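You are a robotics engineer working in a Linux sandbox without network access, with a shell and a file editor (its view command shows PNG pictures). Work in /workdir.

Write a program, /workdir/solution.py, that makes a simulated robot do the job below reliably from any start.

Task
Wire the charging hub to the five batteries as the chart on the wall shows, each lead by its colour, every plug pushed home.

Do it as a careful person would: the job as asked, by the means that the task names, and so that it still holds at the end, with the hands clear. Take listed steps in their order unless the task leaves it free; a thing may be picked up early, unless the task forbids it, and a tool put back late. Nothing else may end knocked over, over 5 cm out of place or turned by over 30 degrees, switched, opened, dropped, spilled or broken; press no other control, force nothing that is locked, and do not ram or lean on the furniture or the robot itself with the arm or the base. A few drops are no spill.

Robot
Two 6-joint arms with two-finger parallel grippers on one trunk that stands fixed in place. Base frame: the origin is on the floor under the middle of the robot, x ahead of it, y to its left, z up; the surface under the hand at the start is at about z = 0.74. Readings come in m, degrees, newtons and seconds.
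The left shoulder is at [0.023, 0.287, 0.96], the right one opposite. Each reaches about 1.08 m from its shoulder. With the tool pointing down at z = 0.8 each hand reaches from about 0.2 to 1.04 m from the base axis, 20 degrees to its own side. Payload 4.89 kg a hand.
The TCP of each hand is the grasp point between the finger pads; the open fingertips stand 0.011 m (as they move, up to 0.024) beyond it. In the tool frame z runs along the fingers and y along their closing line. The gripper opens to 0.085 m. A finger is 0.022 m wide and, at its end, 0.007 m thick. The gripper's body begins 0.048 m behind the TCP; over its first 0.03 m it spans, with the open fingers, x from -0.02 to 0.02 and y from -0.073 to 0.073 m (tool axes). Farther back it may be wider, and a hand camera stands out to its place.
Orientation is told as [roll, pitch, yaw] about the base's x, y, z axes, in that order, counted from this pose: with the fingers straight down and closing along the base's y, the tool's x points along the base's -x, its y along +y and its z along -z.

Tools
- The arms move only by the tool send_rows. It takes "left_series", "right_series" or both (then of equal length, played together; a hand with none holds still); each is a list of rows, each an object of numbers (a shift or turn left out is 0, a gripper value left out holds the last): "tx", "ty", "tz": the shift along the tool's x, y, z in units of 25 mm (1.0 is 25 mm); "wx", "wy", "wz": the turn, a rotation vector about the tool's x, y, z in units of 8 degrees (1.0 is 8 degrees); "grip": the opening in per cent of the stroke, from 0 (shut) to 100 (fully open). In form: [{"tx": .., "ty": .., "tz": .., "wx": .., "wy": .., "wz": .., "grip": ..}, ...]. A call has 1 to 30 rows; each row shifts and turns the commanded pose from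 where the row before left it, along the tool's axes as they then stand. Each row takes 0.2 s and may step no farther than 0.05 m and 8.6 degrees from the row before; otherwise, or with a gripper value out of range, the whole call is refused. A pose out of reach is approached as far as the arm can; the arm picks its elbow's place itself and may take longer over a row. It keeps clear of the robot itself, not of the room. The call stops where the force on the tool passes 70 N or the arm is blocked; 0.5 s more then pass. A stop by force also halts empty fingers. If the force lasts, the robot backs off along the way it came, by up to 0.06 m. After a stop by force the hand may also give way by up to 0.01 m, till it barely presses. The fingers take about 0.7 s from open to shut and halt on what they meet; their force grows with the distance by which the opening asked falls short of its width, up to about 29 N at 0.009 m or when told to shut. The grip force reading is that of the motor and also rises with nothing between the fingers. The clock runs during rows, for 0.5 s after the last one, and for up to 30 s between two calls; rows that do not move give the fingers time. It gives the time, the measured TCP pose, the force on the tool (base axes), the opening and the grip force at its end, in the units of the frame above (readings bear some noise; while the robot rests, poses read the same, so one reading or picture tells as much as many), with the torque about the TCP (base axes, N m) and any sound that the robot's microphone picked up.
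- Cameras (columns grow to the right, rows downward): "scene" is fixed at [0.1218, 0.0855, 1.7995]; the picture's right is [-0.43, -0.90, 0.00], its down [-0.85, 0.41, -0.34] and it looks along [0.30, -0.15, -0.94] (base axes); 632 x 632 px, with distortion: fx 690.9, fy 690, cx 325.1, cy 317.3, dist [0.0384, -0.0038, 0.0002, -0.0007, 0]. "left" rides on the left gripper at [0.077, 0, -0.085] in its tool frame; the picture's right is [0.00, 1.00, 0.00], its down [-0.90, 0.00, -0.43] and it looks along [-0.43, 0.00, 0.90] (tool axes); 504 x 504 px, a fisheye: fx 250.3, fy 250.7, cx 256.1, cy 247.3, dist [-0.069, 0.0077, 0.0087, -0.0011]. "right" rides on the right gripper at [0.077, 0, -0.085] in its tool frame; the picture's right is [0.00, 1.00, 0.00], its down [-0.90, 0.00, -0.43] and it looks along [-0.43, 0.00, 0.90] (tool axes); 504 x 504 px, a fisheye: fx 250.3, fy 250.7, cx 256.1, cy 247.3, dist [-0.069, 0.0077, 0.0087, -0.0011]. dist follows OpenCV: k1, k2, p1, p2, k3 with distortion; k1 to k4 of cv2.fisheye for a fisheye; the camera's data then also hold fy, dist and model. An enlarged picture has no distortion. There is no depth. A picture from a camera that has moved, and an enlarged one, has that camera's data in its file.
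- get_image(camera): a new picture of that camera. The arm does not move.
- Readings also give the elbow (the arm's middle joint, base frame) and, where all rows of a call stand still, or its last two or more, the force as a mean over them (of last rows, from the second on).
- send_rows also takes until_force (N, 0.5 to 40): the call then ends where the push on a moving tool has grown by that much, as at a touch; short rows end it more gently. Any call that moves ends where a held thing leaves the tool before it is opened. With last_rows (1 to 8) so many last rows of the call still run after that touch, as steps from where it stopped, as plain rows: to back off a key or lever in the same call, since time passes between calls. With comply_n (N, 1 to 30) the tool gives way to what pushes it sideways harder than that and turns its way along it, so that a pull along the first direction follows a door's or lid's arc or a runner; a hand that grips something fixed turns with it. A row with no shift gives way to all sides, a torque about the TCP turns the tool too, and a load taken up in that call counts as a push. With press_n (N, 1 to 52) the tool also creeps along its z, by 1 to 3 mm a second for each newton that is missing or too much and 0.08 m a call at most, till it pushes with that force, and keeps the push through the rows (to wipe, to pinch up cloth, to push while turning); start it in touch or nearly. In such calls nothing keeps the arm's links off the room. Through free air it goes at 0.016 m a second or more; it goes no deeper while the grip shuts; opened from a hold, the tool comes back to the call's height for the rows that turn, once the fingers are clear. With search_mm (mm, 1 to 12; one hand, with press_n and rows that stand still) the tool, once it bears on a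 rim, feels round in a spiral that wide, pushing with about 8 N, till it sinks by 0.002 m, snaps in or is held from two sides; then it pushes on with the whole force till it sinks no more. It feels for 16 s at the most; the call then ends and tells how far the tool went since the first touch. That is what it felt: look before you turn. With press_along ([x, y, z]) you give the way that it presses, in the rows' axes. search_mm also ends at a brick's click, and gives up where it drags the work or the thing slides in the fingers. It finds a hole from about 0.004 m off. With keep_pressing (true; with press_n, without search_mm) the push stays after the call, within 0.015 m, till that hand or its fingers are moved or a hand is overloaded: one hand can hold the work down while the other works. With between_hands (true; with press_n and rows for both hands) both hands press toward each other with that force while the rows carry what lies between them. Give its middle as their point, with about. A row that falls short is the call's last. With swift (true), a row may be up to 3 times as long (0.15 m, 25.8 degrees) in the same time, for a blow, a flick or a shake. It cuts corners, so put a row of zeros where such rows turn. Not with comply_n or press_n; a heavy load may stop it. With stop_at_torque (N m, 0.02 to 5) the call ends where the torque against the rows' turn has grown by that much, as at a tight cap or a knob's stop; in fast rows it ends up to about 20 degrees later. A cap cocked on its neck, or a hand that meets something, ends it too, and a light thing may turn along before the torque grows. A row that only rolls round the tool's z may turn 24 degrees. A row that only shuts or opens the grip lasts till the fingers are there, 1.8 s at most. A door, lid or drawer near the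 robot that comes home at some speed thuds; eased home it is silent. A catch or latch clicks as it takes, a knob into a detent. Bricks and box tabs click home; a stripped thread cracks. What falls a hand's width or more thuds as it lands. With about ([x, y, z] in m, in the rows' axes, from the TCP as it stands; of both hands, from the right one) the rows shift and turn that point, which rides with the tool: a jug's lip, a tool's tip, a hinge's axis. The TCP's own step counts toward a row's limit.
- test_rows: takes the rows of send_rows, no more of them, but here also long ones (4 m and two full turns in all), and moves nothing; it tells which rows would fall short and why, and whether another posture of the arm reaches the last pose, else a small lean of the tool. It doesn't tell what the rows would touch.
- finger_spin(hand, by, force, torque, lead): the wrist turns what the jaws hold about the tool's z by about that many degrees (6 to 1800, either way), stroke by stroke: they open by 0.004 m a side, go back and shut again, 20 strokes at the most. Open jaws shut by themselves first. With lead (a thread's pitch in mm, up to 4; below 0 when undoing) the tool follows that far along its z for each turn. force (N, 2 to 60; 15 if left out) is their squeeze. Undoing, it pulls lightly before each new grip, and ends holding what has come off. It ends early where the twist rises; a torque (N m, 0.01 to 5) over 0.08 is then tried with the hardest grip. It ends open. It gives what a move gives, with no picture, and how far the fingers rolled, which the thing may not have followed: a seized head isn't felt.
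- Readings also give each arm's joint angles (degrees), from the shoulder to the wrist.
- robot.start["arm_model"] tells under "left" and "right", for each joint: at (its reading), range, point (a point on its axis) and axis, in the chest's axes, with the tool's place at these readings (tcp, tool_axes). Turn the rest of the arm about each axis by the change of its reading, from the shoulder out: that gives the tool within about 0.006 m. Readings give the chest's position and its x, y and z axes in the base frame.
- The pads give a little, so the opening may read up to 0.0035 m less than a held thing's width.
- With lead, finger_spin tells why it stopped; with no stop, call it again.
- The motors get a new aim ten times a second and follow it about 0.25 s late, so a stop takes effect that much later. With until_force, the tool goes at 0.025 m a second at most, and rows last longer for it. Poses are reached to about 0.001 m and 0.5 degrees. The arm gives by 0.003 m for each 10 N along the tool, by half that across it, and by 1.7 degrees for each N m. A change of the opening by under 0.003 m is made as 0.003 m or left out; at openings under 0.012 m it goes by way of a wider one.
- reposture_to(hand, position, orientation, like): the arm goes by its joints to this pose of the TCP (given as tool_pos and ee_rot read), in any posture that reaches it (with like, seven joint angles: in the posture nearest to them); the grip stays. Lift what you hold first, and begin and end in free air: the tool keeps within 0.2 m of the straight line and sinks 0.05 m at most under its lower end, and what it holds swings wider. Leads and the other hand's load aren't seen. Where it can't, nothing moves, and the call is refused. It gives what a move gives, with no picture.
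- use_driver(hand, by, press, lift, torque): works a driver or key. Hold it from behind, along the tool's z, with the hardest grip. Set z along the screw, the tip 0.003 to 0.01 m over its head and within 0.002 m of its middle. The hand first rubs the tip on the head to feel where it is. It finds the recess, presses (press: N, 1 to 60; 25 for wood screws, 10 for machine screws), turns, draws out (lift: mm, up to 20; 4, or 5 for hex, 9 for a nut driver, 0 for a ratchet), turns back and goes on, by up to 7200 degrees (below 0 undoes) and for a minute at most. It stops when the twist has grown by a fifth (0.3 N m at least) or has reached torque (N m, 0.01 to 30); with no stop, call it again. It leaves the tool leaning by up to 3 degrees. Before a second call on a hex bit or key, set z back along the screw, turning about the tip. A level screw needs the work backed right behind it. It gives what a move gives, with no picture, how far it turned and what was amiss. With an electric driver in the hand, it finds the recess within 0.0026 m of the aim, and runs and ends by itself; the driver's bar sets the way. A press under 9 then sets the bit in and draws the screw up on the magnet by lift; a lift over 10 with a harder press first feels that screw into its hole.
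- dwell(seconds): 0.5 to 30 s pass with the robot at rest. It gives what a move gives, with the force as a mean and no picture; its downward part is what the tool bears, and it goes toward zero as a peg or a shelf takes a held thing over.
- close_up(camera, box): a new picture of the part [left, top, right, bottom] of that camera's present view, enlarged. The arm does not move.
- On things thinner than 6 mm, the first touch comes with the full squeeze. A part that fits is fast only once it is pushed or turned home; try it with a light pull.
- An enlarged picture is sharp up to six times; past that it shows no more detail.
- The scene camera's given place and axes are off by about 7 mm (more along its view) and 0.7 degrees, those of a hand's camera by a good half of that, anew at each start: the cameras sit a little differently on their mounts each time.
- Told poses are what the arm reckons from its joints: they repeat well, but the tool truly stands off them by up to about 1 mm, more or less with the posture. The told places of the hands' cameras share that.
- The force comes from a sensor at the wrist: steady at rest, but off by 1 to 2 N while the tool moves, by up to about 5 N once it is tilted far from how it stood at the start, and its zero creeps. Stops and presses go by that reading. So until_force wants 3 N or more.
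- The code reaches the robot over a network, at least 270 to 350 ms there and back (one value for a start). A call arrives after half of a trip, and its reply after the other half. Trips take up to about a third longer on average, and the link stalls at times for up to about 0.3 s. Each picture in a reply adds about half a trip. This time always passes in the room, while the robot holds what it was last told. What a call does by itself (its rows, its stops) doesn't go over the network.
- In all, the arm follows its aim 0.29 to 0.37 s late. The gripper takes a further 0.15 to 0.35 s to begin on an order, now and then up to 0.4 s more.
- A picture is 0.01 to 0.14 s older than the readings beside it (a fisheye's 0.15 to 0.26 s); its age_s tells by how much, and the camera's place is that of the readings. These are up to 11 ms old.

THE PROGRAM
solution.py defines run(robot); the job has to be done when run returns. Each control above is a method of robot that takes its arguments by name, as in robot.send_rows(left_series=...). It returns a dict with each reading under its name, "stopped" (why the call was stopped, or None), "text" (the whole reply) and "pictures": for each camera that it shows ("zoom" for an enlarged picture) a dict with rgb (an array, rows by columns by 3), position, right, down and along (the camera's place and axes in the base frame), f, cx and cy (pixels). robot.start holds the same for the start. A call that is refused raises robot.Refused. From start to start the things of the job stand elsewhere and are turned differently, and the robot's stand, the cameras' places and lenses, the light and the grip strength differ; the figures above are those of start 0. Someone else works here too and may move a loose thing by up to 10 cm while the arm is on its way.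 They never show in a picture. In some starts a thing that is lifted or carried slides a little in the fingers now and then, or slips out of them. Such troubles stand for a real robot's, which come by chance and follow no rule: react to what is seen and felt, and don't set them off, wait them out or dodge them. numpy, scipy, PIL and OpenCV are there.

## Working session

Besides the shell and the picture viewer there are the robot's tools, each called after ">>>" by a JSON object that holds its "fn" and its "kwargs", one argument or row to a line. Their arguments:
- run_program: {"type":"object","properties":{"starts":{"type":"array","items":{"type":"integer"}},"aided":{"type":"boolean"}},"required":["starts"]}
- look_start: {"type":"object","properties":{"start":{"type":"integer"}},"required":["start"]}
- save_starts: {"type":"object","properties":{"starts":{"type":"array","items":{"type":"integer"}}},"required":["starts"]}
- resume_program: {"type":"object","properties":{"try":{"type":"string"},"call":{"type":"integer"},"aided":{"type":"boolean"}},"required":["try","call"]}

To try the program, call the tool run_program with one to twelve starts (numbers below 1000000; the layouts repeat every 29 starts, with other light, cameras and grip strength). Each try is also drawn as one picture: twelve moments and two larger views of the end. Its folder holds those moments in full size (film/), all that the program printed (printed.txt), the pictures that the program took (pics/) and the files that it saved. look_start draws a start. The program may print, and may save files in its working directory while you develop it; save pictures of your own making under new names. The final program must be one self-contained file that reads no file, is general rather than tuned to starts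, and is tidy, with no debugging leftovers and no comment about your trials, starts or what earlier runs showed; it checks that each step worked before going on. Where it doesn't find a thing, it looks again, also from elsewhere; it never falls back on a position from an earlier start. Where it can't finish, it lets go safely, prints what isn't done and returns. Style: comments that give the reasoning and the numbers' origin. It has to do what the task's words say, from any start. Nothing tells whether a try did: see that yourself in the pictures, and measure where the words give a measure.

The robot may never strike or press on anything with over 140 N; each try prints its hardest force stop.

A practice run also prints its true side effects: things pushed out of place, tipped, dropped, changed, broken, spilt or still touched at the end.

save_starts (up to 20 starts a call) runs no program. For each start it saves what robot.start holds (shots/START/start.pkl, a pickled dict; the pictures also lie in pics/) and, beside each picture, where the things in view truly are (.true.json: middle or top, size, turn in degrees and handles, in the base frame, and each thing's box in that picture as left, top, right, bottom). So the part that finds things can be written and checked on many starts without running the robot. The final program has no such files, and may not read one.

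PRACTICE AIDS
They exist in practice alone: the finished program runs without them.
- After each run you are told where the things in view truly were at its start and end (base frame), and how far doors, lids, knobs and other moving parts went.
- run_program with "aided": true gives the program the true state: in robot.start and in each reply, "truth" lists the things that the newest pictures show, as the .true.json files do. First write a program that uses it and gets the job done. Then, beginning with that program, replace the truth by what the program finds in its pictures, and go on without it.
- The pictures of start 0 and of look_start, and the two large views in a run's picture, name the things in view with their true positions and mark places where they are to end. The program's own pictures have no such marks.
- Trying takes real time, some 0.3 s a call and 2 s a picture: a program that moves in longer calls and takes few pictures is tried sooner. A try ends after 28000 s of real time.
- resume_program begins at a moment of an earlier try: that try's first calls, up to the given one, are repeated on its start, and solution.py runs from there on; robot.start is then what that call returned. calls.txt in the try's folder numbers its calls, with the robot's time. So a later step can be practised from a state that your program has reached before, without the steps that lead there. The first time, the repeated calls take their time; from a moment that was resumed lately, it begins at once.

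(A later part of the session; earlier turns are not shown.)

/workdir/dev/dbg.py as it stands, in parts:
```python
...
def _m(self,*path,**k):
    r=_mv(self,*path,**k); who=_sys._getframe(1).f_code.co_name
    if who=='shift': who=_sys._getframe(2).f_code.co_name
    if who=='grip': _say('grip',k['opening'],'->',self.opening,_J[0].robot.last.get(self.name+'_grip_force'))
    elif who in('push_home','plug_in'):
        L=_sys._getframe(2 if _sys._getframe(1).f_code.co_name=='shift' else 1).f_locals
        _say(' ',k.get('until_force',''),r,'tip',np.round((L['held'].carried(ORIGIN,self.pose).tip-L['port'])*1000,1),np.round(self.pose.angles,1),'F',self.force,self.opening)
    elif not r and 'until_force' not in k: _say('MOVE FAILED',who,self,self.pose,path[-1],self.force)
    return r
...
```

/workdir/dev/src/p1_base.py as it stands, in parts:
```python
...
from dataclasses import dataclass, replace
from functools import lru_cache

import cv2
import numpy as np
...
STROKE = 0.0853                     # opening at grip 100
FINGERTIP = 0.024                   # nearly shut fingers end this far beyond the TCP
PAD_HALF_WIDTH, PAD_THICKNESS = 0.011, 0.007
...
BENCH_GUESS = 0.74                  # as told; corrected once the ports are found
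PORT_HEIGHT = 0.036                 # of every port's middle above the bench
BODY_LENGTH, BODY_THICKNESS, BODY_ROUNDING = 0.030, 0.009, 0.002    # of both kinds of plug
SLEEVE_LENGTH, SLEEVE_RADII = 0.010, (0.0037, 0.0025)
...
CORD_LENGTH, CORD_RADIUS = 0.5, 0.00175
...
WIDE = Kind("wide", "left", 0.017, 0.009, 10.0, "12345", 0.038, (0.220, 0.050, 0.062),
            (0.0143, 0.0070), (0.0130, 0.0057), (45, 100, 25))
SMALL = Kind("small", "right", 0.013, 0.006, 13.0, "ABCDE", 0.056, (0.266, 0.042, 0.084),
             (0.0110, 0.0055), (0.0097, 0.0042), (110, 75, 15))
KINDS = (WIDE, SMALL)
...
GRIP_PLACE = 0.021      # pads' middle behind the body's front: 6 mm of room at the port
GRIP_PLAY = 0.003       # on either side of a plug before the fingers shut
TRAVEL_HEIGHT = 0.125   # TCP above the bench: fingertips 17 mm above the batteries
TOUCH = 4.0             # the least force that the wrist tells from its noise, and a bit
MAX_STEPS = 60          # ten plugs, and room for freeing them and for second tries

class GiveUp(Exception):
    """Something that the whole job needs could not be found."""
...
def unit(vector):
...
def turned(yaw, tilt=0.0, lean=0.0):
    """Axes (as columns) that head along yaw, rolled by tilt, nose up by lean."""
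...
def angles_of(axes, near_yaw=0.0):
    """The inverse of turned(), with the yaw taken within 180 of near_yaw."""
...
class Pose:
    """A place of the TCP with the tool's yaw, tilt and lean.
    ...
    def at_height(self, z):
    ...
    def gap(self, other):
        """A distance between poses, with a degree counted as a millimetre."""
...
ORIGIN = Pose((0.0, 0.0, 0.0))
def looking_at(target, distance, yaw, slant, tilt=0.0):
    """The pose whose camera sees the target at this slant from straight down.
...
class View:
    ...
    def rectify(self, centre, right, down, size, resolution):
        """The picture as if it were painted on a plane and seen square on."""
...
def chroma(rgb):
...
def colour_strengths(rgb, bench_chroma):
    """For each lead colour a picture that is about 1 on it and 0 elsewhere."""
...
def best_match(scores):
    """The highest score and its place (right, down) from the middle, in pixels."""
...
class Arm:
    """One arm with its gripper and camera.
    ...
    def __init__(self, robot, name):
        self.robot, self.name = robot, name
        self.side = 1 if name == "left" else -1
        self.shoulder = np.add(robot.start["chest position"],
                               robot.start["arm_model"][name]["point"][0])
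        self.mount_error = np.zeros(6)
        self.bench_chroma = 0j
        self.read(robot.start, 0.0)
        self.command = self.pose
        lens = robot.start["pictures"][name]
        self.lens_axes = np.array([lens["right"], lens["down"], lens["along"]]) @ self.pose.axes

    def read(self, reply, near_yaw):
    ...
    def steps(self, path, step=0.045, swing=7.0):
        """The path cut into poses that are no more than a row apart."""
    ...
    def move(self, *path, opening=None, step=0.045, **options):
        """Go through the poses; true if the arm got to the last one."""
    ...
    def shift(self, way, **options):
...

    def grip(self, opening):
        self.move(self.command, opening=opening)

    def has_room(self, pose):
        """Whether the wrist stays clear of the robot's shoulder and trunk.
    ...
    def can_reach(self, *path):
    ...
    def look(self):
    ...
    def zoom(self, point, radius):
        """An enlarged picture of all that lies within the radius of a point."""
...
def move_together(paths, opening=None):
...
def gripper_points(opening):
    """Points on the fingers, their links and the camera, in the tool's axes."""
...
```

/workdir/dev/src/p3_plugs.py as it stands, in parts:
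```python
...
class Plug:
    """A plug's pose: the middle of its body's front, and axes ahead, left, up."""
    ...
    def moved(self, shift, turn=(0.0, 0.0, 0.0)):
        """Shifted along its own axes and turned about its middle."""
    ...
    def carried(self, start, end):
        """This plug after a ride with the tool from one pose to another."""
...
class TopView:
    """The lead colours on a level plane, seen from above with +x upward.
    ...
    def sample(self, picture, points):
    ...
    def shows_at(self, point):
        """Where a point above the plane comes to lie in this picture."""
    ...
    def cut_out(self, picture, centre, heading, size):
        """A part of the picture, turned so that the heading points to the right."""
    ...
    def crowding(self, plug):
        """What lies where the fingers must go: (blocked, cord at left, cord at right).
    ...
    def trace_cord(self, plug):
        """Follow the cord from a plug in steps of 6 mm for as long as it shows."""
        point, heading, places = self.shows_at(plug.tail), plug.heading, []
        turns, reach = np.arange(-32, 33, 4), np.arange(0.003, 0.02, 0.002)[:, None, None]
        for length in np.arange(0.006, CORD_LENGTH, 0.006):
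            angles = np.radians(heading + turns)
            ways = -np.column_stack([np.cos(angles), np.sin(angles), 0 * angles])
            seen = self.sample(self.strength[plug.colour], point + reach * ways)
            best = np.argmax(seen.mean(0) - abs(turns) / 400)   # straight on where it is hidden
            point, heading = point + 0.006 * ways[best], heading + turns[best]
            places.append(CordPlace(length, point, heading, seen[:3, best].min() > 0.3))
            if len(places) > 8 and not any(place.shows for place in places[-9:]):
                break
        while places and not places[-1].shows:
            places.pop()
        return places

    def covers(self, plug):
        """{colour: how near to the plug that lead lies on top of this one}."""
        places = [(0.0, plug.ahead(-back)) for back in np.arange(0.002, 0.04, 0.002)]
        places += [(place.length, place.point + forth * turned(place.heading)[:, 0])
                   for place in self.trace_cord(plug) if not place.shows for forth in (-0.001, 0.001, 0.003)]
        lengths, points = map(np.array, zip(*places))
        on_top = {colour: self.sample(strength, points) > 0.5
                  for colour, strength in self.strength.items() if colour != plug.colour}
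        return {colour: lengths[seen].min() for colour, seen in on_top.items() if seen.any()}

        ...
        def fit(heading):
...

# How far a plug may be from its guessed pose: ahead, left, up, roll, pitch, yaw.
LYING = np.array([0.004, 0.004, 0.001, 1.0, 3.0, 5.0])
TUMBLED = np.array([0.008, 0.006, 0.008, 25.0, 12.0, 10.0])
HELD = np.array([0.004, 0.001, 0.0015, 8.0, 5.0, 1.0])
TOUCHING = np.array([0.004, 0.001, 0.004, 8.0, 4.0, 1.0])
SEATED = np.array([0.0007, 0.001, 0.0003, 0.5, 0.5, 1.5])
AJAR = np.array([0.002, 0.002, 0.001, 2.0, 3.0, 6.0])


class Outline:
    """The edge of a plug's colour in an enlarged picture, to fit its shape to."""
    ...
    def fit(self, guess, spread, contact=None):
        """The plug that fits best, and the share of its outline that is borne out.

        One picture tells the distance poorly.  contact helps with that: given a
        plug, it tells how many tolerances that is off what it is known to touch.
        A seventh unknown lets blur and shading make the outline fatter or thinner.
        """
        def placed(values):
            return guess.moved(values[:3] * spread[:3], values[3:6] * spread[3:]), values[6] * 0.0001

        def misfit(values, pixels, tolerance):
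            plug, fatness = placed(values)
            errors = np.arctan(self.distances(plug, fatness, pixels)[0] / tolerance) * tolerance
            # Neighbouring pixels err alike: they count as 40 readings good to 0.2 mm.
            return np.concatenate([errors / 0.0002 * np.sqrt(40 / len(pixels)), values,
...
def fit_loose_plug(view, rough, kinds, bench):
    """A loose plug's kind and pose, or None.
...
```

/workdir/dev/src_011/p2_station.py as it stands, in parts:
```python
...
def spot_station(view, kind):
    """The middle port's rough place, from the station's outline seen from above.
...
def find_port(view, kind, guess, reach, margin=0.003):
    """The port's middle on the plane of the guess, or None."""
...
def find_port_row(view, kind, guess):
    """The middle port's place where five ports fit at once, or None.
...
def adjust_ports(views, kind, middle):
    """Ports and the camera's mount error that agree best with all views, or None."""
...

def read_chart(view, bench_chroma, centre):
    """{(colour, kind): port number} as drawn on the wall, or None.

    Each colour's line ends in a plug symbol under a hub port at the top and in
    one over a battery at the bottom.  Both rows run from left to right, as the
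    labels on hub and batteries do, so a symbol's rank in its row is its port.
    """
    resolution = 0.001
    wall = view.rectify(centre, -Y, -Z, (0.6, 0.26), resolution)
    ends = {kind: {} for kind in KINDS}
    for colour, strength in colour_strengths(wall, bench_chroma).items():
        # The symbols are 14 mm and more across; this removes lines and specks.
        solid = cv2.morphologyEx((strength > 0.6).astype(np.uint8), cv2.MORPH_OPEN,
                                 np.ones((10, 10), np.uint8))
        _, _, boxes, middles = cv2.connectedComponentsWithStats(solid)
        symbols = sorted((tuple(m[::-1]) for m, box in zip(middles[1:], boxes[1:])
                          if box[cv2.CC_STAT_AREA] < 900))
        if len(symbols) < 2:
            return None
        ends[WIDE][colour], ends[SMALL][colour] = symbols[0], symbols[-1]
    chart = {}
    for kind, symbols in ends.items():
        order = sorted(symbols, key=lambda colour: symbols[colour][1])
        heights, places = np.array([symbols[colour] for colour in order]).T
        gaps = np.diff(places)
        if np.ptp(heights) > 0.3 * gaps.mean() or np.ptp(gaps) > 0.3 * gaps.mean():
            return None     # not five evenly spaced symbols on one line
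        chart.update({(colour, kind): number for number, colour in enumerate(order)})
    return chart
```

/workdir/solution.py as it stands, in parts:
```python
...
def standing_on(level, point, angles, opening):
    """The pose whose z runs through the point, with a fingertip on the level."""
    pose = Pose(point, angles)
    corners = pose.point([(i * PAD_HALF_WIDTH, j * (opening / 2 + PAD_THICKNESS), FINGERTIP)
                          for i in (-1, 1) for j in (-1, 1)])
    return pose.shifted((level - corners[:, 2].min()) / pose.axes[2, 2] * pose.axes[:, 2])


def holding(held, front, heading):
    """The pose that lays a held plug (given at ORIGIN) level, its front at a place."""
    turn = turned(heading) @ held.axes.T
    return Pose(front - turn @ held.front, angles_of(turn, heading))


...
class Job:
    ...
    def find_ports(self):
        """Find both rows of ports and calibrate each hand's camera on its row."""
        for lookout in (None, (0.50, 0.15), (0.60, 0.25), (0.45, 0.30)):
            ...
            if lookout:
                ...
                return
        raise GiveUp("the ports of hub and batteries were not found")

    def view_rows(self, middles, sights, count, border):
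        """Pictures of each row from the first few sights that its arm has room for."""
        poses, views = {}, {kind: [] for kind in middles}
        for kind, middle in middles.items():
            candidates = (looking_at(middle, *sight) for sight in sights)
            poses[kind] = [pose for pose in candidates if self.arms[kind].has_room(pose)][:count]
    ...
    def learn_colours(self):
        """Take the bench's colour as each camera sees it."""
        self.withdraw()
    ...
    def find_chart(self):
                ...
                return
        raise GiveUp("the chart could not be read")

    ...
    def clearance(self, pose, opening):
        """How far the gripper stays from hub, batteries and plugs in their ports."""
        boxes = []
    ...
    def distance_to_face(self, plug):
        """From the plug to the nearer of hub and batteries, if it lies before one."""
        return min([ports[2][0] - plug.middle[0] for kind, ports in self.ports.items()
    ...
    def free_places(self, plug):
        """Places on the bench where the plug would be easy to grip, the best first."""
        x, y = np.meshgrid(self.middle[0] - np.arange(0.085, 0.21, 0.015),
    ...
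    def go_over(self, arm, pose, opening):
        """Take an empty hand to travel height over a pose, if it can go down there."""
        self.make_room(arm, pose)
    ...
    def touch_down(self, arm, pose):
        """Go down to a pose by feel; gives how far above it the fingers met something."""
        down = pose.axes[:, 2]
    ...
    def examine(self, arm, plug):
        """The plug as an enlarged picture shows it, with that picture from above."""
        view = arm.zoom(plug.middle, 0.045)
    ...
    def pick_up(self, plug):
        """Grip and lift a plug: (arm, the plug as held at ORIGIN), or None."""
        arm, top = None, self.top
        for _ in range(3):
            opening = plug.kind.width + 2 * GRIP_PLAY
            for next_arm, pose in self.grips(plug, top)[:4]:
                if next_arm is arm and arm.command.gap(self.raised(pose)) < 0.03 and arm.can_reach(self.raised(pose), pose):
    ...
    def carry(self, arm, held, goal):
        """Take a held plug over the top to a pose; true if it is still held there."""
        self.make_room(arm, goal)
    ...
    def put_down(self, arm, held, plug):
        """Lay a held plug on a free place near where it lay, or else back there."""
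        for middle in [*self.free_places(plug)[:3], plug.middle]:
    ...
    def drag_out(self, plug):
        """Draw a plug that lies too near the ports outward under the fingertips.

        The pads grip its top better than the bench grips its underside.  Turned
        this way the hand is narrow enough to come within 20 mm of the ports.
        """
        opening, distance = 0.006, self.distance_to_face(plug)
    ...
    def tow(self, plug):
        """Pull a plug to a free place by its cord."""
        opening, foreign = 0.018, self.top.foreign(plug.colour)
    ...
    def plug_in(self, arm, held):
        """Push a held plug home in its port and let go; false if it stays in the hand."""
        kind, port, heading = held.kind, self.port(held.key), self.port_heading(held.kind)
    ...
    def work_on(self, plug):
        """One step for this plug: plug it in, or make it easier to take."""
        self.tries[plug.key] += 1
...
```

View /workdir/v/a.png

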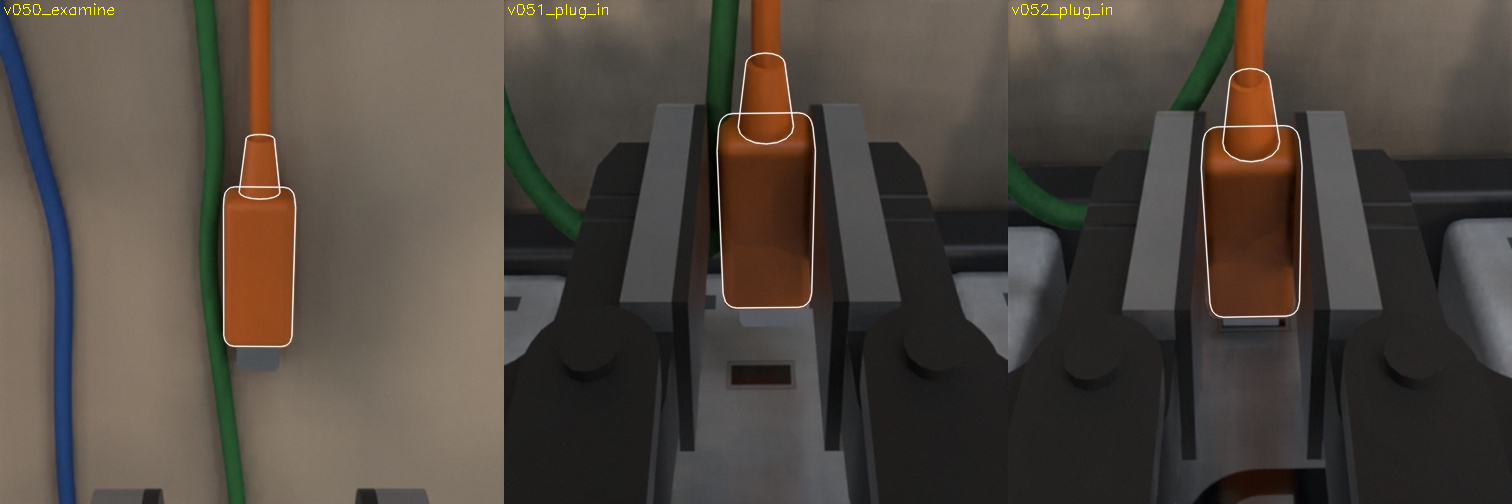

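```bash
cd /workdir && python - <<'E'
p='/workdir/dev/src/p3_plugs.py'; s=open(p).read()
s=s.replace('''# How far a plug may be from its guessed pose: ahead, left, up, roll, pitch, yaw.
LYING = np.array([0.004, 0.004, 0.001, 1.0, 3.0, 5.0])
TUMBLED = np.array([0.008, 0.006, 0.008, 25.0, 12.0, 10.0])
HELD = np.array([0.004, 0.001, 0.0015, 8.0, 5.0, 1.0])
TOUCHING = np.array([0.004, 0.001, 0.004, 8.0, 4.0, 1.0])
SEATED = np.array([0.0007, 0.001, 0.0003, 0.5, 0.5, 1.5])
AJAR = np.array([0.002, 0.002, 0.001, 2.0, 3.0, 6.0])
''','''# How far a plug may be from its guessed pose (ahead, left, up, roll, pitch, yaw),
# and by how much blur and shade may make its outline fatter or thinner.
LYING = np.array([0.004, 0.004, 0.0005, 1.0, 3.0, 5.0, 0.0002])
TUMBLED = np.array([0.008, 0.006, 0.008, 25.0, 12.0, 10.0, 0.0001])
HELD = np.array([0.004, 0.001, 0.001, 8.0, 5.0, 1.0, 0.0004])
SLID = np.array([0.004, 0.001, 0.004, 8.0, 5.0, 1.0, 0.0004])
IN_PORT = np.array([0.002, 0.002, 0.001, 2.0, 3.0, 6.0, 0.0001])
''')
s=s.replace('''        A seventh unknown lets blur and shading make the outline fatter or thinner.
''','')
s=s.replace("return guess.moved(values[:3] * spread[:3], values[3:6] * spread[3:]), values[6] * 0.0001","steps = values * spread\n            return guess.moved(steps[:3], steps[3:6]), steps[6]")
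s=s.replace("seen[:3, best].min() > 0.3))","seen[:3, best].min() > 0.16))")
s=s.replace("self.sample(strength, points) > 0.5\n","self.sample(strength, points) > 0.35\n")
open(p,'w').write(s)

p='/workdir/dev/src/p1_base.py'; s=open(p).read()
s=s.replace('''        self.bench_chroma = 0j
        self.read(''','''        self.bench_chroma = 0j
        self.held_width = None
        self.read(''')
s=s.replace('''    def grip(self, opening):
        self.move(self.command, opening=opening)
''','''    def relax(self):
        """Stop pressing on whatever the tool touches."""
        if np.linalg.norm(self.force) > TOUCH:
            self.move(self.pose)

    def open(self, opening):
        self.held_width = None
        self.move(self.command, opening=opening)

    def close(self):
        self.move(self.command, opening=0.0)
        self.held_width = self.opening

    @property
    def holds(self):
        """Whether the fingers are still as far apart as when they shut."""
        return self.held_width is not None and abs(self.opening - self.held_width) < 0.003
''')
s=s.replace('''MAX_STEPS = 60 ''','''MAX_STEPS = 70 ''')
open(p,'w').write(s)
E
cat > dev/src/p4_job.py <<'E'
# --- The job -----------------------------------------------------------------
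def standing_on(level, point, angles, opening):
    """The pose whose z runs through the point, with a fingertip on the level."""
    pose = Pose(point, angles)
    corners = pose.point([(i * PAD_HALF_WIDTH, j * (opening / 2 + PAD_THICKNESS), FINGERTIP)
                          for i in (-1, 1) for j in (-1, 1)])
    return pose.shifted((level - corners[:, 2].min()) / pose.axes[2, 2] * pose.axes[:, 2])


def holding(held, front, heading):
    """The pose that lays a held plug (given at ORIGIN) level, its front at a place."""
    turn = turned(heading) @ held.axes.T
    return Pose(front - turn @ held.front, angles_of(turn, heading))


def gripped(plug, pose):
    """The plug, given at ORIGIN, once the fingers have shut on it at this pose.

    The pads centre it and turn it square to them.  Tilted pads roll it only
    part of the way, since its edges stick on them; half way is a first guess.
    """
    held = plug.carried(pose, ORIGIN)
    return replace(held, front=held.front * (1, 0, 1), axes=turned(0, -pose.angles[1] / 2, held.pitch))


def other_end(key):
    return key[0], SMALL if key[1] is WIDE else WIDE


class Job:
    def __init__(self, robot):
        self.robot = robot
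        self.arms = {kind: Arm(robot, kind.hand) for kind in KINDS}
        self.bench = BENCH_GUESS
        self.ports = {}             # kind: its five ports
        self.middle = None          # half way between the two middle ports
        self.chart = {}             # (colour, kind): port number
        self.plugged = set()        # the (colour, kind) that sit in their ports
        self.home = set()           # those that the last inspection found pushed home
        self.tries = Counter()      # steps spent on each plug
        self.misses = Counter()     # failures to grip it since it was last moved
        self.tippings = Counter()   # times that it had to be tipped off its side
        self.top = None             # the latest TopView of the bench

    # Getting to know the place

    def find_ports(self):
        """Find both rows of ports and calibrate each hand's camera on its row."""
        # Sights are (distance, yaw, slant, tilt).  Turns about all three axes tell a
        # shifted camera from shifted ports, two distances tell it from a turned one.
        first_sights = [(0.22, 0, 47, 0), (0.22, 0, 38, 0), (0.22, 0, 30, 0)]
        sights = [(0.20, 35, 45, 0), (0.17, 0, 30, 0), (0.20, -35, 45, 0), (0.20, 0, 38, -22),
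                  (0.27, 0, 42, 0), (0.20, 0, 38, 22), (0.18, 0, 42, 0), (0.19, -35, 33, 0),
                  (0.19, 35, 33, 0), (0.26, 0, 30, 0), (0.19, 0, 30, 22), (0.19, 0, 30, -22)]
        for x, y in ((None, None), (0.50, 0.15), (0.60, 0.25), (0.45, 0.30)):
            if x:
                move_together({arm: [arm.command.at_height(1.0), Pose((x, arm.side * y, 1.05))]
                               for arm in self.arms.values()}, STROKE)
            rough = {kind: spot_station(arm.look(), kind)
                     for kind, arm in self.arms.items() if kind not in self.ports}
            middles = {kind: find_port_row(views[0], kind, rough[kind])
                       for kind, views in self.view_rows(rough, first_sights, 1).items()}
            for kind, views in self.view_rows(middles, sights, 6).items():
                result = adjust_ports(views, kind, middles[kind])
                if result:
                    self.ports[kind], self.arms[kind].mount_error = result
            if len(self.ports) == len(KINDS):
                self.middle = np.mean([ports[2] for ports in self.ports.values()], axis=0)
                self.bench = self.middle[2] - PORT_HEIGHT
                return
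        raise GiveUp("the ports of hub and batteries were not found")

    def view_rows(self, middles, sights, count):
        """Pictures of each row from the first few sights that its arm has room for.

        A single one is a first search and shows all, several are enlarged.
        """
        poses, views = {}, {}
        for kind, middle in middles.items():
            candidates = [] if middle is None else [looking_at(middle, *sight) for sight in sights]
            poses[kind] = [pose for pose in candidates if self.arms[kind].has_room(pose)][:count]
        for number in range(max(map(len, poses.values()), default=0)):
            arms = {kind: self.arms[kind] for kind in poses if number < len(poses[kind])}
            move_together({arm: [poses[kind][number]] for kind, arm in arms.items()}, STROKE)
            for kind, arm in arms.items():
                view = arm.look() if count == 1 else arm.zoom(middles[kind], 2 * kind.pitch + 0.01)
                views.setdefault(kind, []).append(view)
        return views

    def learn_colours(self):
        """Take the bench's colour as each camera sees it."""
        self.withdraw()
        for kind, arm in self.arms.items():
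            patch = self.ports[kind][2] - 0.12 * X - PORT_HEIGHT * Z
            tint = chroma(arm.look().rectify(patch, -Y, -X, (0.4, 0.2), 0.004))
            arm.bench_chroma = np.median(tint.real) + 1j * np.median(tint.imag)

    def find_chart(self):
        """Read the chart, which hangs on the wall 0.16 m behind the ports."""
        arm = self.arms[WIDE if self.middle[1] > 0 else SMALL]
        for aside, up, distance in ((0, 0.2, 0.38), (0, 0.25, 0.46), (-0.1, 0.2, 0.38), (0.1, 0.2, 0.38)):
            centre = self.middle + (0.16, aside, up)
            pose = looking_at(centre, distance, 0, 45)
            self.make_room(arm, pose)
            arm.move(pose, opening=STROKE)
            self.chart = read_chart(arm.zoom(centre, 0.24), centre)
            if self.chart:
                return
        raise GiveUp("the chart could not be read")

    def seated(self, key):
        """A plug as it sits when it is home."""
        row = self.ports[key[1]]
        along = row[0] - row[-1]
        return Plug(*key, row[self.chart[key]], turned(np.degrees(np.arctan2(-along[0], along[1]))))

    def anchor(self, key):
        """Where a plug's cord is fixed, if the lead's other end is plugged in."""
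        return self.seated(other_end(key)).tail if other_end(key) in self.plugged else None

    # Looking at the leads

    def survey(self, **lookout):
        """The plugs that lie loose on the bench; also notes which sit in their ports."""
        self.withdraw(**lookout)
        level = self.bench + 0.006      # between the tops of cords and of plugs
        self.top = TopView([arm.look() for arm in self.arms.values()],
                           (self.middle[0] - 0.11, self.middle[1], level), (1.26, 0.4), 0.0015)
        in_port = {}
        for key in self.chart:
            body = [self.top.shows_at(self.seated(key).ahead(-back)) for back in (0.008, 0.016, 0.024)]
            if (np.median(self.top.sample(self.top.strength[key[0]], body)) > 0.5) != (key in self.plugged):
                self.check_port(key)    # a tug on its cord may have pulled it out
            if key in self.plugged:
                in_port[key] = body[1]
        loose = []
        for colour in COLOURS:
            wanted = [kind for kind in KINDS if (colour, kind) not in self.plugged]
            plugs = [plug for plug in (self.top.plugs(colour) if wanted else [])
                     if all(np.linalg.norm(plug.middle - place) > 0.02
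                            for key, place in in_port.items() if key[0] == colour)][:len(wanted)]
            if len(plugs) == len(wanted):
                plugs.sort(key=lambda plug: (plug.kind is SMALL, -plug.front[1]))
                plugs = [replace(plug, kind=kind) for plug, kind in zip(plugs, wanted)]
            loose += plugs
        return loose

    def hidden_plugs(self):
        """Stand-ins for plugs that don't show, placed where their cords are lost."""
        plugs = []
        for key in self.chart:
            if key not in self.plugged and other_end(key) in self.plugged:
                for place in self.top.trace_cord(self.seated(other_end(key)))[-1:]:
                    axes = turned(place.heading + 180)
                    plugs.append(Plug(*key, place.point + (BODY_LENGTH + SLEEVE_LENGTH) * axes[:, 0], axes))
        return plugs

    def examine(self, arm, plug):
        """The plug as an enlarged picture shows it, with that picture from above."""
        view = arm.zoom(plug.middle, 0.045)
        top = TopView([view], np.append(plug.middle[:2], self.bench + 0.006), (0.12, 0.12), 0.001)
        rough = min(top.plugs(plug.colour), default=None,
                    key=lambda seen: np.linalg.norm(seen.front - plug.front))
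        kinds = [kind for kind in KINDS if (plug.colour, kind) not in self.plugged]
        return rough and fit_loose_plug(view, rough, kinds, self.bench), top

    def check_port(self, key):
        """The plug as it sits in its port, or None.

        The guess is a plug that has stopped before its snap, 3 mm short; from
        there its reflection in the hub's face doesn't mislead the fit.
        """
        guess = self.seated(key).moved(-0.0035 * X)
        plug, share = Outline(self.arms[key[1]].zoom(guess.middle, 0.035), guess).fit(guess, IN_PORT)
        if share < 0.35:
            self.plugged.discard(key)
            return None
        self.plugged.add(key)
        return plug

    def inspect(self):
        """Look closely at all ports; gives the plugs that sit there but aren't home."""
        self.withdraw()
        move_together({arm: [looking_at(self.ports[kind][2], 0.2, 0, 28)]
                       for kind, arm in self.arms.items()}, STROKE)
        plugs = [plug for plug in map(self.check_port, self.chart) if plug]
        self.home = {plug.key for plug in plugs
                     if self.seated(plug.key).front[0] - plug.front[0] < 0.0012}    # of 3 mm of snap
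        return [plug for plug in plugs if plug.key not in self.home]

    # Planning

    def clearance(self, pose, opening):
        """How far the gripper stays from hub, batteries and plugs in their ports."""
        boxes = []      # x from, x to, middle y, half length, height
        for kind, ports in self.ports.items():
            length, depth, height = kind.box
            x, y, _ = ports[2]
            boxes.append((x, x + depth, y, length / 2, height))
            if kind is SMALL:       # the batteries stand in a low tray
                boxes.append((x - 0.005, x + depth, y, length / 2 + 0.012, 0.012))
        for key in self.plugged:
            x, y, _ = self.seated(key).front
            boxes.append((x - 0.045, x, y, 0.009, PORT_HEIGHT + BODY_THICKNESS / 2))
        x, y, z = pose.point(gripper_points(opening)).T
        return min(np.max([near - x, x - far, abs(y - middle) - half, z - self.bench - top], axis=0).min()
                   for near, far, middle, half, top in boxes)

    def fitting_poses(self, arm, point, yaws, slants, opening):
        """Poses with these yaws and (tilt, lean) that take the fingers down round a point."""
        for tilt, lean in slants:
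            for yaw in yaws:
                # A leaning pad grips with its rear corner, so it stands farther forward.
                place = point + 0.0002 * lean * turned(yaw)[:, 0]
                pose = standing_on(self.bench, place, (yaw, tilt, lean), opening)
                if arm.has_room(pose) and self.clearance(pose, opening) > 0.0025:
                    yield pose

    def grips(self, plug, top=None):
        """The ways (arm, pose) to pick a plug up, the best first.

        Tilting the hand clears hub and batteries, tilting or leaning it keeps
        the wrist off the shoulder.  But a tilt lifts one finger: past max_tilt,
        or with the other one standing on a cord, it squeezes the plug out.  Only
        the full tilt lifts that finger over a cord on its own side.
        """
        blocked, cord_at_left, cord_at_right = top.crowding(plug) if top else (False,) * 3
        if blocked:
            return []
        slants, tilt = [(0, 0)], plug.kind.max_tilt
        if cord_at_left != cord_at_right:
            slants += [(tilt if cord_at_left else -tilt, 0)]
        elif not cord_at_left:
            slants += [(share * tilt, 0) for share in (0.55, -0.55, 1, -1)]
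            slants += [(tilt, lean) for lean in (14, 27) for tilt in (0, 8, -8)]
        yaws, sign = [plug.heading], np.sign(plug.heading)
        if abs(plug.heading) > 120:
            # The last joint ends near half a turn: go round the other way, or stay
            # 10 degrees short, which the play between the fingers allows.
            yaws += [plug.heading - sign * less for less in (360, 10, 350)]
        arms = self.arms[plug.kind], self.arms[other_end(plug.key)[1]]
        return [(arm, pose) for arm in arms for pose in self.fitting_poses(
            arm, plug.ahead(-GRIP_PLACE), yaws, slants, plug.kind.width + 2 * GRIP_PLAY)]

    def distance_to_face(self, plug):
        """From the plug to the nearer of hub and batteries, if it lies before one."""
        return min([ports[2][0] - plug.middle[0] for kind, ports in self.ports.items()
                    if abs(plug.middle[1] - ports[2][1]) < kind.box[0] / 2 + 0.035], default=1.0)

    def urgency(self, plug, loose):
        """How good it is to take this plug next; the weights only rank the reasons.

        Worst is to plug in above a loose plug, which the cord would then bury.
        Next come a plug that has first to be freed, and one whose cord would
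        lift another loose lead.  Of the rest, those near the ports go first, and
        a lead is finished before its free end is dragged about any further.
        """
        def buries(upper, lower):
            ahead, aside, _ = self.seated(upper.key).front - lower.ahead(-GRIP_PLACE)
            return (upper is not lower and abs(aside) < 0.04) * np.interp(ahead, (0.08, 0.2), (1, 0))

        score = (2 * sum(buries(other, plug) for other in loose) + 1.5 * (self.anchor(plug.key) is not None)
                 + 8 * (plug.middle[0] - self.middle[0]) - 0.7 * self.tries[plug.key])
        grips = self.grips(plug, self.top)
        if not grips:
            return score - (2 if self.distance_to_face(plug) < NEAR_FACE else 5)
        arm, pose = grips[0]
        lifts = [length for colour, length in self.top.covers(plug).items()
                 if any(other.colour == colour for other in loose)]
        return (score - 8 * sum(buries(plug, other) for other in loose)
                - np.interp(min(lifts, default=1.0), (0.05, 0.15), (3, 0))
                - 3 * (arm is not self.arms[plug.kind]) - 0.04 * abs(pose.angles[1:]).sum()
                - any(self.top.crowding(plug)))

    def free_places(self, plug):
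        """Places on the bench where the plug would be easy to grip, the best first."""
        x, y = np.meshgrid(self.middle[0] - np.arange(0.085, 0.21, 0.015),     # the edge is at 0.26
                           self.middle[1] + np.arange(-0.42, 0.42, 0.015))
        places = np.column_stack([x.ravel(), y.ravel(), np.full(x.size, self.bench + BODY_THICKNESS / 2)])
        clutter = cv2.GaussianBlur(self.top.foreign(plug.colour), (0, 0), 0.014 / self.top.resolution)
        costs = 3 * self.top.sample(clutter, places) + np.linalg.norm(places - plug.middle, axis=1)
        anchor = self.anchor(plug.key)
        return [place for place in places[np.argsort(costs)]
                if self.arms[plug.kind].has_room(Pose(place - 0.02 * X))
                and (anchor is None or 0.4 < np.linalg.norm(place - anchor) / CORD_LENGTH < 0.88)]

    # Moving

    def raised(self, pose):
        return pose.at_height(max(pose.position[2], self.bench + TRAVEL_HEIGHT))

    def withdraw(self, back=0.07, out=0.12, height=0.23):
        """Lift both hands clear, to where each sees its half of the bench."""
        paths = {}
        for kind, arm in self.arms.items():
            x, y, _ = self.ports[kind][2]
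            lookout = Pose((x - back, y + arm.side * out, self.bench + height))
            if arm.command.gap(lookout) > 0.01:
                paths[arm] = [self.raised(arm.command), lookout]
        if paths:
            move_together(paths)

    def make_room(self, arm, pose):
        """Send the other hand outward if this one is to come within 0.32 m of it."""
        other = next(other for other in self.arms.values() if other is not arm)
        lack = 0.34 - other.side * (other.command.position[1] - pose.position[1])
        if lack > 0.02:
            other.shift(lack * other.side * Y)

    def go_over(self, arm, pose, opening):
        """Take an empty hand to travel height over a pose, if it can go down there."""
        self.make_room(arm, pose)
        path = self.raised(arm.command), self.raised(pose)
        return arm.can_reach(*path, pose) and arm.move(*path, opening=opening)

    def touch_down(self, arm, pose, beyond=0.004):
        """Go down to a pose by feel; gives how far above it the fingers met something."""
        down = pose.axes[:, 2]
        if not arm.move(self.raised(pose), pose.shifted(-0.03 * down), pose.shifted(-0.016 * down)):
            return np.inf
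        arm.move(pose.shifted(beyond * down), step=0.0018, until_force=TOUCH)
        return arm.pose.position[2] - pose.position[2]

    def let_go(self, arm, opening):
        """Open no wider than that, so as not to touch a neighbour, and leave upward."""
        arm.open(opening)
        clear = arm.command.shifted(-0.02 * arm.command.axes[:, 2])
        arm.move(clear, self.raised(clear))

    def carry(self, arm, held, goal):
        """Take a held plug over the top to a pose; true if it is still held there."""
        self.make_room(arm, goal)
        start, over = self.raised(arm.command), self.raised(goal)
        if not (arm.holds and arm.can_reach(start, over, goal)):
            return False
        anchor = self.anchor(held.key)
        if anchor is None or np.linalg.norm(goal.position - anchor) < 0.7 * CORD_LENGTH:
            return arm.move(start, over, goal, goal) and arm.holds
        # Little slack is left: go the last 0.1 m by feel, in case the cord is caught.
        near = next(pose for pose in arm.steps([start, over])
                    if np.linalg.norm(pose.position - over.position) < 0.1)
        return arm.move(start, near) and arm.move(over, goal, goal, until_force=12) and arm.holds

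    # Handling loose plugs

    def pick_up(self, plug):
        """Grip and lift a plug: (arm, the plug as held at ORIGIN), or None.

        The hand closes only on a plug that it has just seen from above, for the
        survey is coarse and someone may have moved the plug since.
        """
        key, arm, top = plug.key, None, None
        for _ in range(4):
            for next_arm, pose in self.grips(plug, top)[:6]:
                if next_arm is arm and arm.command.gap(self.raised(pose)) < 0.03:
                    if arm.can_reach(self.raised(pose), pose):
                        return self.close_on(arm, plug, pose, cord_beside=any(top.crowding(plug)))
                    continue
                if arm not in (None, next_arm):
                    self.withdraw()
                if self.go_over(next_arm, pose, plug.kind.width + 2 * GRIP_PLAY):
                    arm = next_arm
                    break
            else:
                self.misses[key] += 1   # no way to grip it: a second try would be no use
                return None
            plug, top = self.examine(arm, plug)
            if plug is None:
                return None
        return None

    def close_on(self, arm, plug, pose, cord_beside):
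        """Go down and grip; the opening tells whether plug, and nothing else, is held."""
        width, opening = plug.kind.width, plug.kind.width + 2 * GRIP_PLAY
        upright = not pose.angles[1:].any()
        if abs(arm.opening - opening) > 0.002:
            arm.open(opening)
        height = self.touch_down(arm, pose)
        if height < (0.0055 if upright else 0.002):     # upright fingers may stand on a cord
            may_pinch = upright and height < 0.003
            if not (may_pinch and cord_beside):
                arm.close()
            if may_pinch and (cord_beside or arm.opening > width + 0.0009):
                arm.move(arm.command.shifted(0.0045 * Z), opening=opening)      # above any cord
                arm.close()
            if min(abs(arm.opening - width), abs(arm.opening - BODY_THICKNESS)) < 0.0015:
                held = gripped(plug, arm.pose)
                # Backing off slackens the cord and draws the blade from under others.
                clear = arm.command.shifted(-0.02 * pose.axes[:, 2])
                back = clear.shifted(-0.015 * turned(plug.heading)[:, 0])
                clear = back if self.clearance(back, width) > 0.002 else clear
                arm.move(clear, self.raised(clear))
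                return arm, held
        self.let_go(arm, opening)
        return None

    def put_down(self, arm, held, plug):
        """Lay a held plug on a free place near where it lay, or else back there."""
        on_its_side = arm.held_width < BODY_THICKNESS + 0.0015
        heading = np.clip(plug.heading, -110, 110)      # well within the last joint's range
        for middle in [*self.free_places(plug)[:3], np.append(plug.middle[:2], self.bench + 0.005)]:
            pose = holding(held, middle + BODY_LENGTH / 2 * turned(heading)[:, 0], heading)
            if self.clearance(pose, 0.03) > 0.002 and self.carry(arm, held, pose.shifted(0.016 * Z)):
                arm.shift(-0.02 * Z, step=0.0018, until_force=TOUCH)
                if on_its_side:
                    self.tip_over(arm, plug, heading)
                break
        self.let_go(arm, max(arm.opening, held.kind.width + 2 * GRIP_PLAY))

    def tip_over(self, arm, plug, heading):
        """Lay a plug flat that stands on its side between the fingers.

        A fingertip sweeps across, just higher than a flat plug.  A twisted cord
        turns the plug back, so each time it is tipped the other way.
        """
        self.tippings[plug.colour] += 1
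        opening, side = 0.02, (-1) ** self.tippings[plug.colour]
        arm.open(opening)
        pose = standing_on(self.bench + BODY_THICKNESS + 0.0012, arm.command.point(0.02 * Z),
                           (heading, 0, 0), opening)
        end = pose.shifted(side * 0.026 * turned(heading)[:, 1])
        if self.clearance(end, opening) > 0.002:
            arm.move(pose, end, step=0.006)

    def drag_out(self, plug):
        """Draw a plug that lies too near the ports outward under the fingertips.

        The pads grip its top better than the bench grips its underside.  Turned
        this way the hand is narrow enough to come within 20 mm of the ports.
        """
        opening, distance = 0.006, self.distance_to_face(plug)
        if distance > NEAR_FACE:
            return False
        for along in (0.0, -0.008, 0.008):
            point = plug.middle + along * plug.axes[:, 0] + min(0.003, distance - 0.0205) * X
            pose = standing_on(self.bench + BODY_THICKNESS, point, (0, 0, 0), opening)
            arm = self.arms[WIDE if point[1] > self.middle[1] else SMALL]
            if self.clearance(pose, opening) > 0.002 and self.go_over(arm, pose, opening):
                if -0.0025 < self.touch_down(arm, pose) < 0.006:
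                    # 2.5 mm more press with about 8 N; some of the way is lost by slip.
                    pressed = arm.command.shifted(-0.0025 * Z)
                    arm.move(pressed, pressed.shifted(-1.15 * (0.072 - distance) * X), step=0.004)
                arm.move(self.raised(arm.command))
                return True
        return False

    def tow_routes(self, plug, opening):
        """(arm, where to grip the cord, where to take it), nearest to the plug first."""
        foreign, places = self.top.foreign(plug.colour), self.free_places(plug)
        for cord in self.top.trace_cord(plug)[2::2]:
            if not cord.shows or self.top.cut_out(foreign, cord.point, cord.heading, (0.03, 0.038)).any():
                continue
            arm = self.arms[WIDE if cord.point[1] > self.middle[1] else SMALL]
            yaw = (cord.heading + 100) % 180 - 100      # a cord can be gripped either way round
            for pose in islice(self.fitting_poses(arm, cord.point, [yaw], [(0, 0), (6, 0), (-6, 0)], opening), 1):
                for place in places:
                    way = place - plug.middle
                    turn = (np.degrees(np.arctan2(-way[1], -way[0])) - cord.heading + 180) % 360 - 180
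                    if abs(turn) > 65 or np.linalg.norm(way) < 0.035:
                        continue
                    # The plug trails behind the fingers, so they go on past its new place.
                    beyond = place + np.linalg.norm(cord.point - plug.middle) * unit(way)
                    end = standing_on(self.bench + 0.008, beyond, (yaw + turn, 0, 0), opening)
                    if beyond[0] < self.middle[0] - 0.05 and arm.has_room(end) and self.clearance(end, opening) > 0.005:
                        yield arm, pose, end
                        break

    def tow(self, plug):
        """Pull a plug to a free place by its cord."""
        opening = 0.018
        for arm, pose, end in islice(self.tow_routes(plug, opening), 6):
            self.make_room(arm, end)
            path = pose.shifted(0.02 * Z), end.shifted(0.015 * Z), end
            if arm.can_reach(self.raised(pose), *path) and self.go_over(arm, pose, opening):
                if self.touch_down(arm, self.onto_cord(arm, pose, plug.colour)) < 0.002:
                    arm.close()
                    if arm.opening < 2 * CORD_RADIUS + 0.001 and arm.move(path[0]):
                        arm.move(*path[1:], until_force=6)      # not so hard as to unplug its other end
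                self.let_go(arm, opening)
                return True
        return False

    def onto_cord(self, arm, pose, colour):
        """The pose, shifted sideways to where a look from above shows the cord."""
        point = np.append(pose.point(FINGERTIP * Z)[:2], self.bench + CORD_RADIUS)
        top = TopView([arm.zoom(point, 0.04)], point, (0.08, 0.08), 0.001)
        across = top.cut_out(top.strength[colour], point, pose.angles[0], (0.016, 0.04)).mean(1)
        score, (right, _) = best_match(cv2.blur(across[None], (3, 1)))
        shifted = pose.shifted(-right * top.resolution * turned(pose.angles[0])[:, 1])
        return shifted if score > 0.3 and self.clearance(shifted, arm.opening) > 0.002 else pose

    # Plugging in

    def plug_in(self, arm, held):
        """Push a held plug home in its port and let go; false if it stays in the hand."""
        kind, seated = held.kind, self.seated(held.key)
        port, (ahead, left, _) = seated.front, seated.axes.T

        def pose_at(tip):
            return holding(held, tip - kind.blade * ahead, seated.heading)

        def tip_miss():
            return held.carried(ORIGIN, arm.pose).tip - port

        # From here the camera sees plug and port in one picture, so that its own
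        # errors drop out.  A leaning hand must hold the plug lower for that.
        if not self.carry(arm, held, pose_at(port - 0.012 * ahead - 0.00015 * abs(held.pitch) * Z)):
            return False
        held, view = self.measure_hold(arm, held, HELD)
        seen_port = find_port(view, kind, port, 0.004, margin=0.001)
        port = port if seen_port is None else (port + seen_port) / 2
        # A port takes a blade that is about 1 mm off, so these aims cover twice that.
        for number, (aside, up) in enumerate(((0, 0), (0, 0), (0, -1.4), (0, 1.4), (1, 0), (-1, 0))):
            if number:
                # Touching the face above the port tells the camera how far away the plug is.
                arm.move(pose_at(port - 0.006 * ahead + 0.005 * Z))
                arm.shift(0.014 * ahead, step=0.0012, until_force=TOUCH)
                held, _ = self.measure_hold(arm, held, SLID, lambda plug: (plug.tip - port) @ ahead / 0.0004)
                arm.shift(-0.005 * ahead)
            if not (held and arm.holds and self.clearance(pose_at(port + kind.blade * ahead), kind.width) > 0.0005):
                return False
            aim = 0.001 * (aside * left + up * Z)
            arm.move(pose_at(port + aim - 0.006 * ahead))
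            arm.shift(aim - 0.003 * ahead - tip_miss())     # the arm misses by up to 1 mm
            if self.push_home(arm, kind, ahead, lambda: tip_miss() @ ahead):
                self.let_go(arm, kind.width + 2 * GRIP_PLAY)
                self.plugged.add(held.key)
                return True
        return False

    @staticmethod
    def measure_hold(arm, held, spread, contact=None):
        """How the plug sits in the fingers now, for it may have slid; and the picture."""
        guess = held.carried(ORIGIN, arm.pose)
        view = arm.zoom(guess.ahead(-0.012), 0.032)
        seen, share = Outline(view, guess).fit(guess, spread, contact)
        return seen.carried(arm.pose, ORIGIN) if share > 0.4 else None, view

    @staticmethod
    def push_home(arm, kind, ahead, depth):
        """Push the plug in; true if it is fast, else it is drawn out again.

        The blade slides in freely up to the catch, 3 mm from home.  Only if a
        light push gets it that far follows a firm one, just over the 30 N that
        a plug may need.  A plug that snaps is home; else a light pull tells.
        """
        arm.shift((kind.blade + 0.006 - depth()) * ahead, step=0.0012, until_force=9)
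        at_catch = depth() > kind.blade - 0.0045
        if at_catch and not arm.heard_snap:
            arm.shift(0.016 * ahead, step=0.0012, until_force=31)
        snapped = arm.heard_snap
        arm.relax()
        if snapped:
            return True
        pull = {"step": 0.0015, "until_force": 6} if at_catch else {}
        return not arm.shift(-(depth() + 0.006) * ahead, **pull) and at_catch and arm.holds

    def plug_in_again(self, plug):
        """Take a plug out that sits short in its port, and push it in anew."""
        arm, opening = self.arms[plug.kind], plug.kind.width + 2 * GRIP_PLAY
        pose = standing_on(plug.middle[2] - BODY_THICKNESS / 2, plug.ahead(-GRIP_PLACE),
                           (plug.heading, 0, 0), opening)
        self.withdraw()
        if not self.go_over(arm, pose, opening):
            return
        if self.touch_down(arm, pose, beyond=0.0) < 0.003:
            arm.close()
            if abs(arm.opening - plug.kind.width) < 0.0015:
                held = gripped(plug, arm.pose)
                arm.shift(-0.015 * plug.axes[:, 0], step=0.003)
                self.plugged.discard(plug.key)
                if not self.plug_in(arm, held):
                    self.put_down(arm, held, plug.moved(-0.07 * X))
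                return
        self.let_go(arm, opening)

    # The whole

    def work_on(self, plug):
        """One step for this plug: plug it in, or make it easier to take."""
        self.tries[plug.key] += 1
        if self.misses[plug.key] >= 2:
            ways = self.drag_out, self.tow
            if any(way(plug) for way in (ways if self.tries[plug.key] % 3 else ways[::-1])):
                self.misses[plug.key] = 0
                return
        grip = self.pick_up(plug)
        if grip is None:
            self.misses[plug.key] += 1
            return
        self.misses[plug.key] = 0
        arm, held = grip
        if arm.held_width < BODY_THICKNESS + 0.0015 or not self.plug_in(arm, held):
            self.put_down(arm, held, plug)

    def wire(self):
        self.find_ports()
        self.learn_colours()
        self.find_chart()
        for _ in range(MAX_STEPS):
            if len(self.plugged) == len(self.chart):
                short = self.inspect()
                if len(self.home) == len(self.chart):
                    return
                if short:
                    self.plug_in_again(short[0])
                    continue
            loose = self.survey() or self.survey(back=0.02, out=0.02, height=0.32) or self.hidden_plugs()
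            if loose:
                self.work_on(max(loose, key=lambda plug: self.urgency(plug, loose)))
            elif len(self.plugged) < len(self.chart):
                break
        self.inspect()
        raise GiveUp("some plugs could not be found, gripped or pushed home")

    def stand_clear(self):
        """End with open hands, well above everything."""
        for arm in self.arms.values():
            if arm.held_width is not None:
                self.let_go(arm, arm.opening + 2 * GRIP_PLAY)
        if self.middle is not None:
            self.withdraw()


def run(robot):
    job = Job(robot)
    try:
        job.wire()
    except (GiveUp, robot.Refused) as reason:
        print(f"Stopped early: {reason}.")
        for colour, kind in ((colour, kind) for colour in COLOURS for kind in KINDS):
            if (colour, kind) not in job.home:
                print(f"Not done: the {colour} lead's {kind.name} plug is not known to be home.")
    job.stand_clear()
E
python - <<'E'
p='/workdir/dev/src/p1_base.py'; s=open(p).read()
s=s.replace("from functools import lru_cache\n","from functools import lru_cache\nfrom itertools import islice\n")
s=s.replace("TOUCH = 4.0 ","NEAR_FACE = 0.065       # an upright hand can't grip a plug that lies nearer to the ports\nTOUCH = 4.0 ")
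open(p,'w').write(s)
p='/workdir/dev/src/p2_station.py'; s=open(p).read()
s=s.replace("def read_chart(view, bench_chroma, centre):","def read_chart(view, centre):").replace("colour_strengths(wall, bench_chroma)","colour_strengths(wall, view.bench_chroma)")
s=s.replace('''"""{(colour, kind): port number} as drawn on the wall, or None.''','''"""{(colour, kind): port number} as drawn on the wall; empty if it isn't clear.''')
s=s.replace('''        if len(symbols) < 2:
            return None''','''        if len(symbols) < 2:
            return {}''').replace("return None     # not five evenly","return {}       # not five evenly")
open(p,'w').write(s)
E
python /tmp/t6.py | cut -c1-230; grep -n "find_chart\|self.chart" dev/src/p2_station.py
```

```text
011_start0 18 r-0.24:0.50 o@0.12 y@0.11 | r0.31:0.38 | o-0.18:0.50 r@0.05 | o0.36:0.50 r@0.43 | y-0.35:0.50 | y0.19:0.50 | g-0.42:0.50 | g0.12:0.50 | b-0.42:0.27 | b0.13:0.14
011_start0 22 r-0.24:0.50 o@0.11 y@0.11 g@0.24 | r0.31:0.38 g@0.26 | o-0.18:0.50 r@0.05 | o0.36:0.50 r@0.43 | y-0.35:0.50 | y0.19:0.50 | g-0.42:0.50 | g0.04:0.50 | b-0.42:0.27 | b0.13:0.09
011_start6 18 r-0.38:0.50 | r0.17:0.50 | o-0.35:0.50 g@0.07 | o0.20:0.50 g@0.43 | y-0.42:0.50 | y0.12:0.50 | g-0.45:0.50 | g0.08:0.50 | b-0.54:0.29 | b-0.00:0.13 g@0.05
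011_start6 48 r-0.30:0.50 o@0.10 y@0.11 | r0.07:0.39 o@0.16 | o-0.35:0.50 y@0.43 | o-0.10:0.50 y@0.09 | y-0.43:0.50 | y-0.02:0.50 | g-0.46:0.50 | g0.09:0.50 | b-0.54:0.28 | b0.00:0.13 g@0.05
011_start6 53 r-0.30:0.50 o@0.10 y@0.10 | r0.07:0.39 o@0.25 | o-0.37:0.50 y@0.10 g@0.09 | o-0.10:0.50 y@0.19 g@0.43 | y-0.43:0.50 o@0.37 g@0.05 | y-0.02:0.50 o@0.14 g@0.38 | g-0.40:0.50 y@0.42 | g-0.03:0.50 y@0.10 | b-0.54:0.30 | 
011_start6 63 r-0.30:0.10 | r0.07:0.50 o@0.41 y@0.40 b@0.25 | o-0.37:0.08 | o-0.11:0.12 | y-0.43:0.50 o@0.37 g@0.05 | y-0.02:0.50 o@0.14 g@0.38 | g-0.40:0.08 | g-0.04:0.50 | b-0.43:0.50 g@0.14 | b0.02:0.50 g@0.36
```

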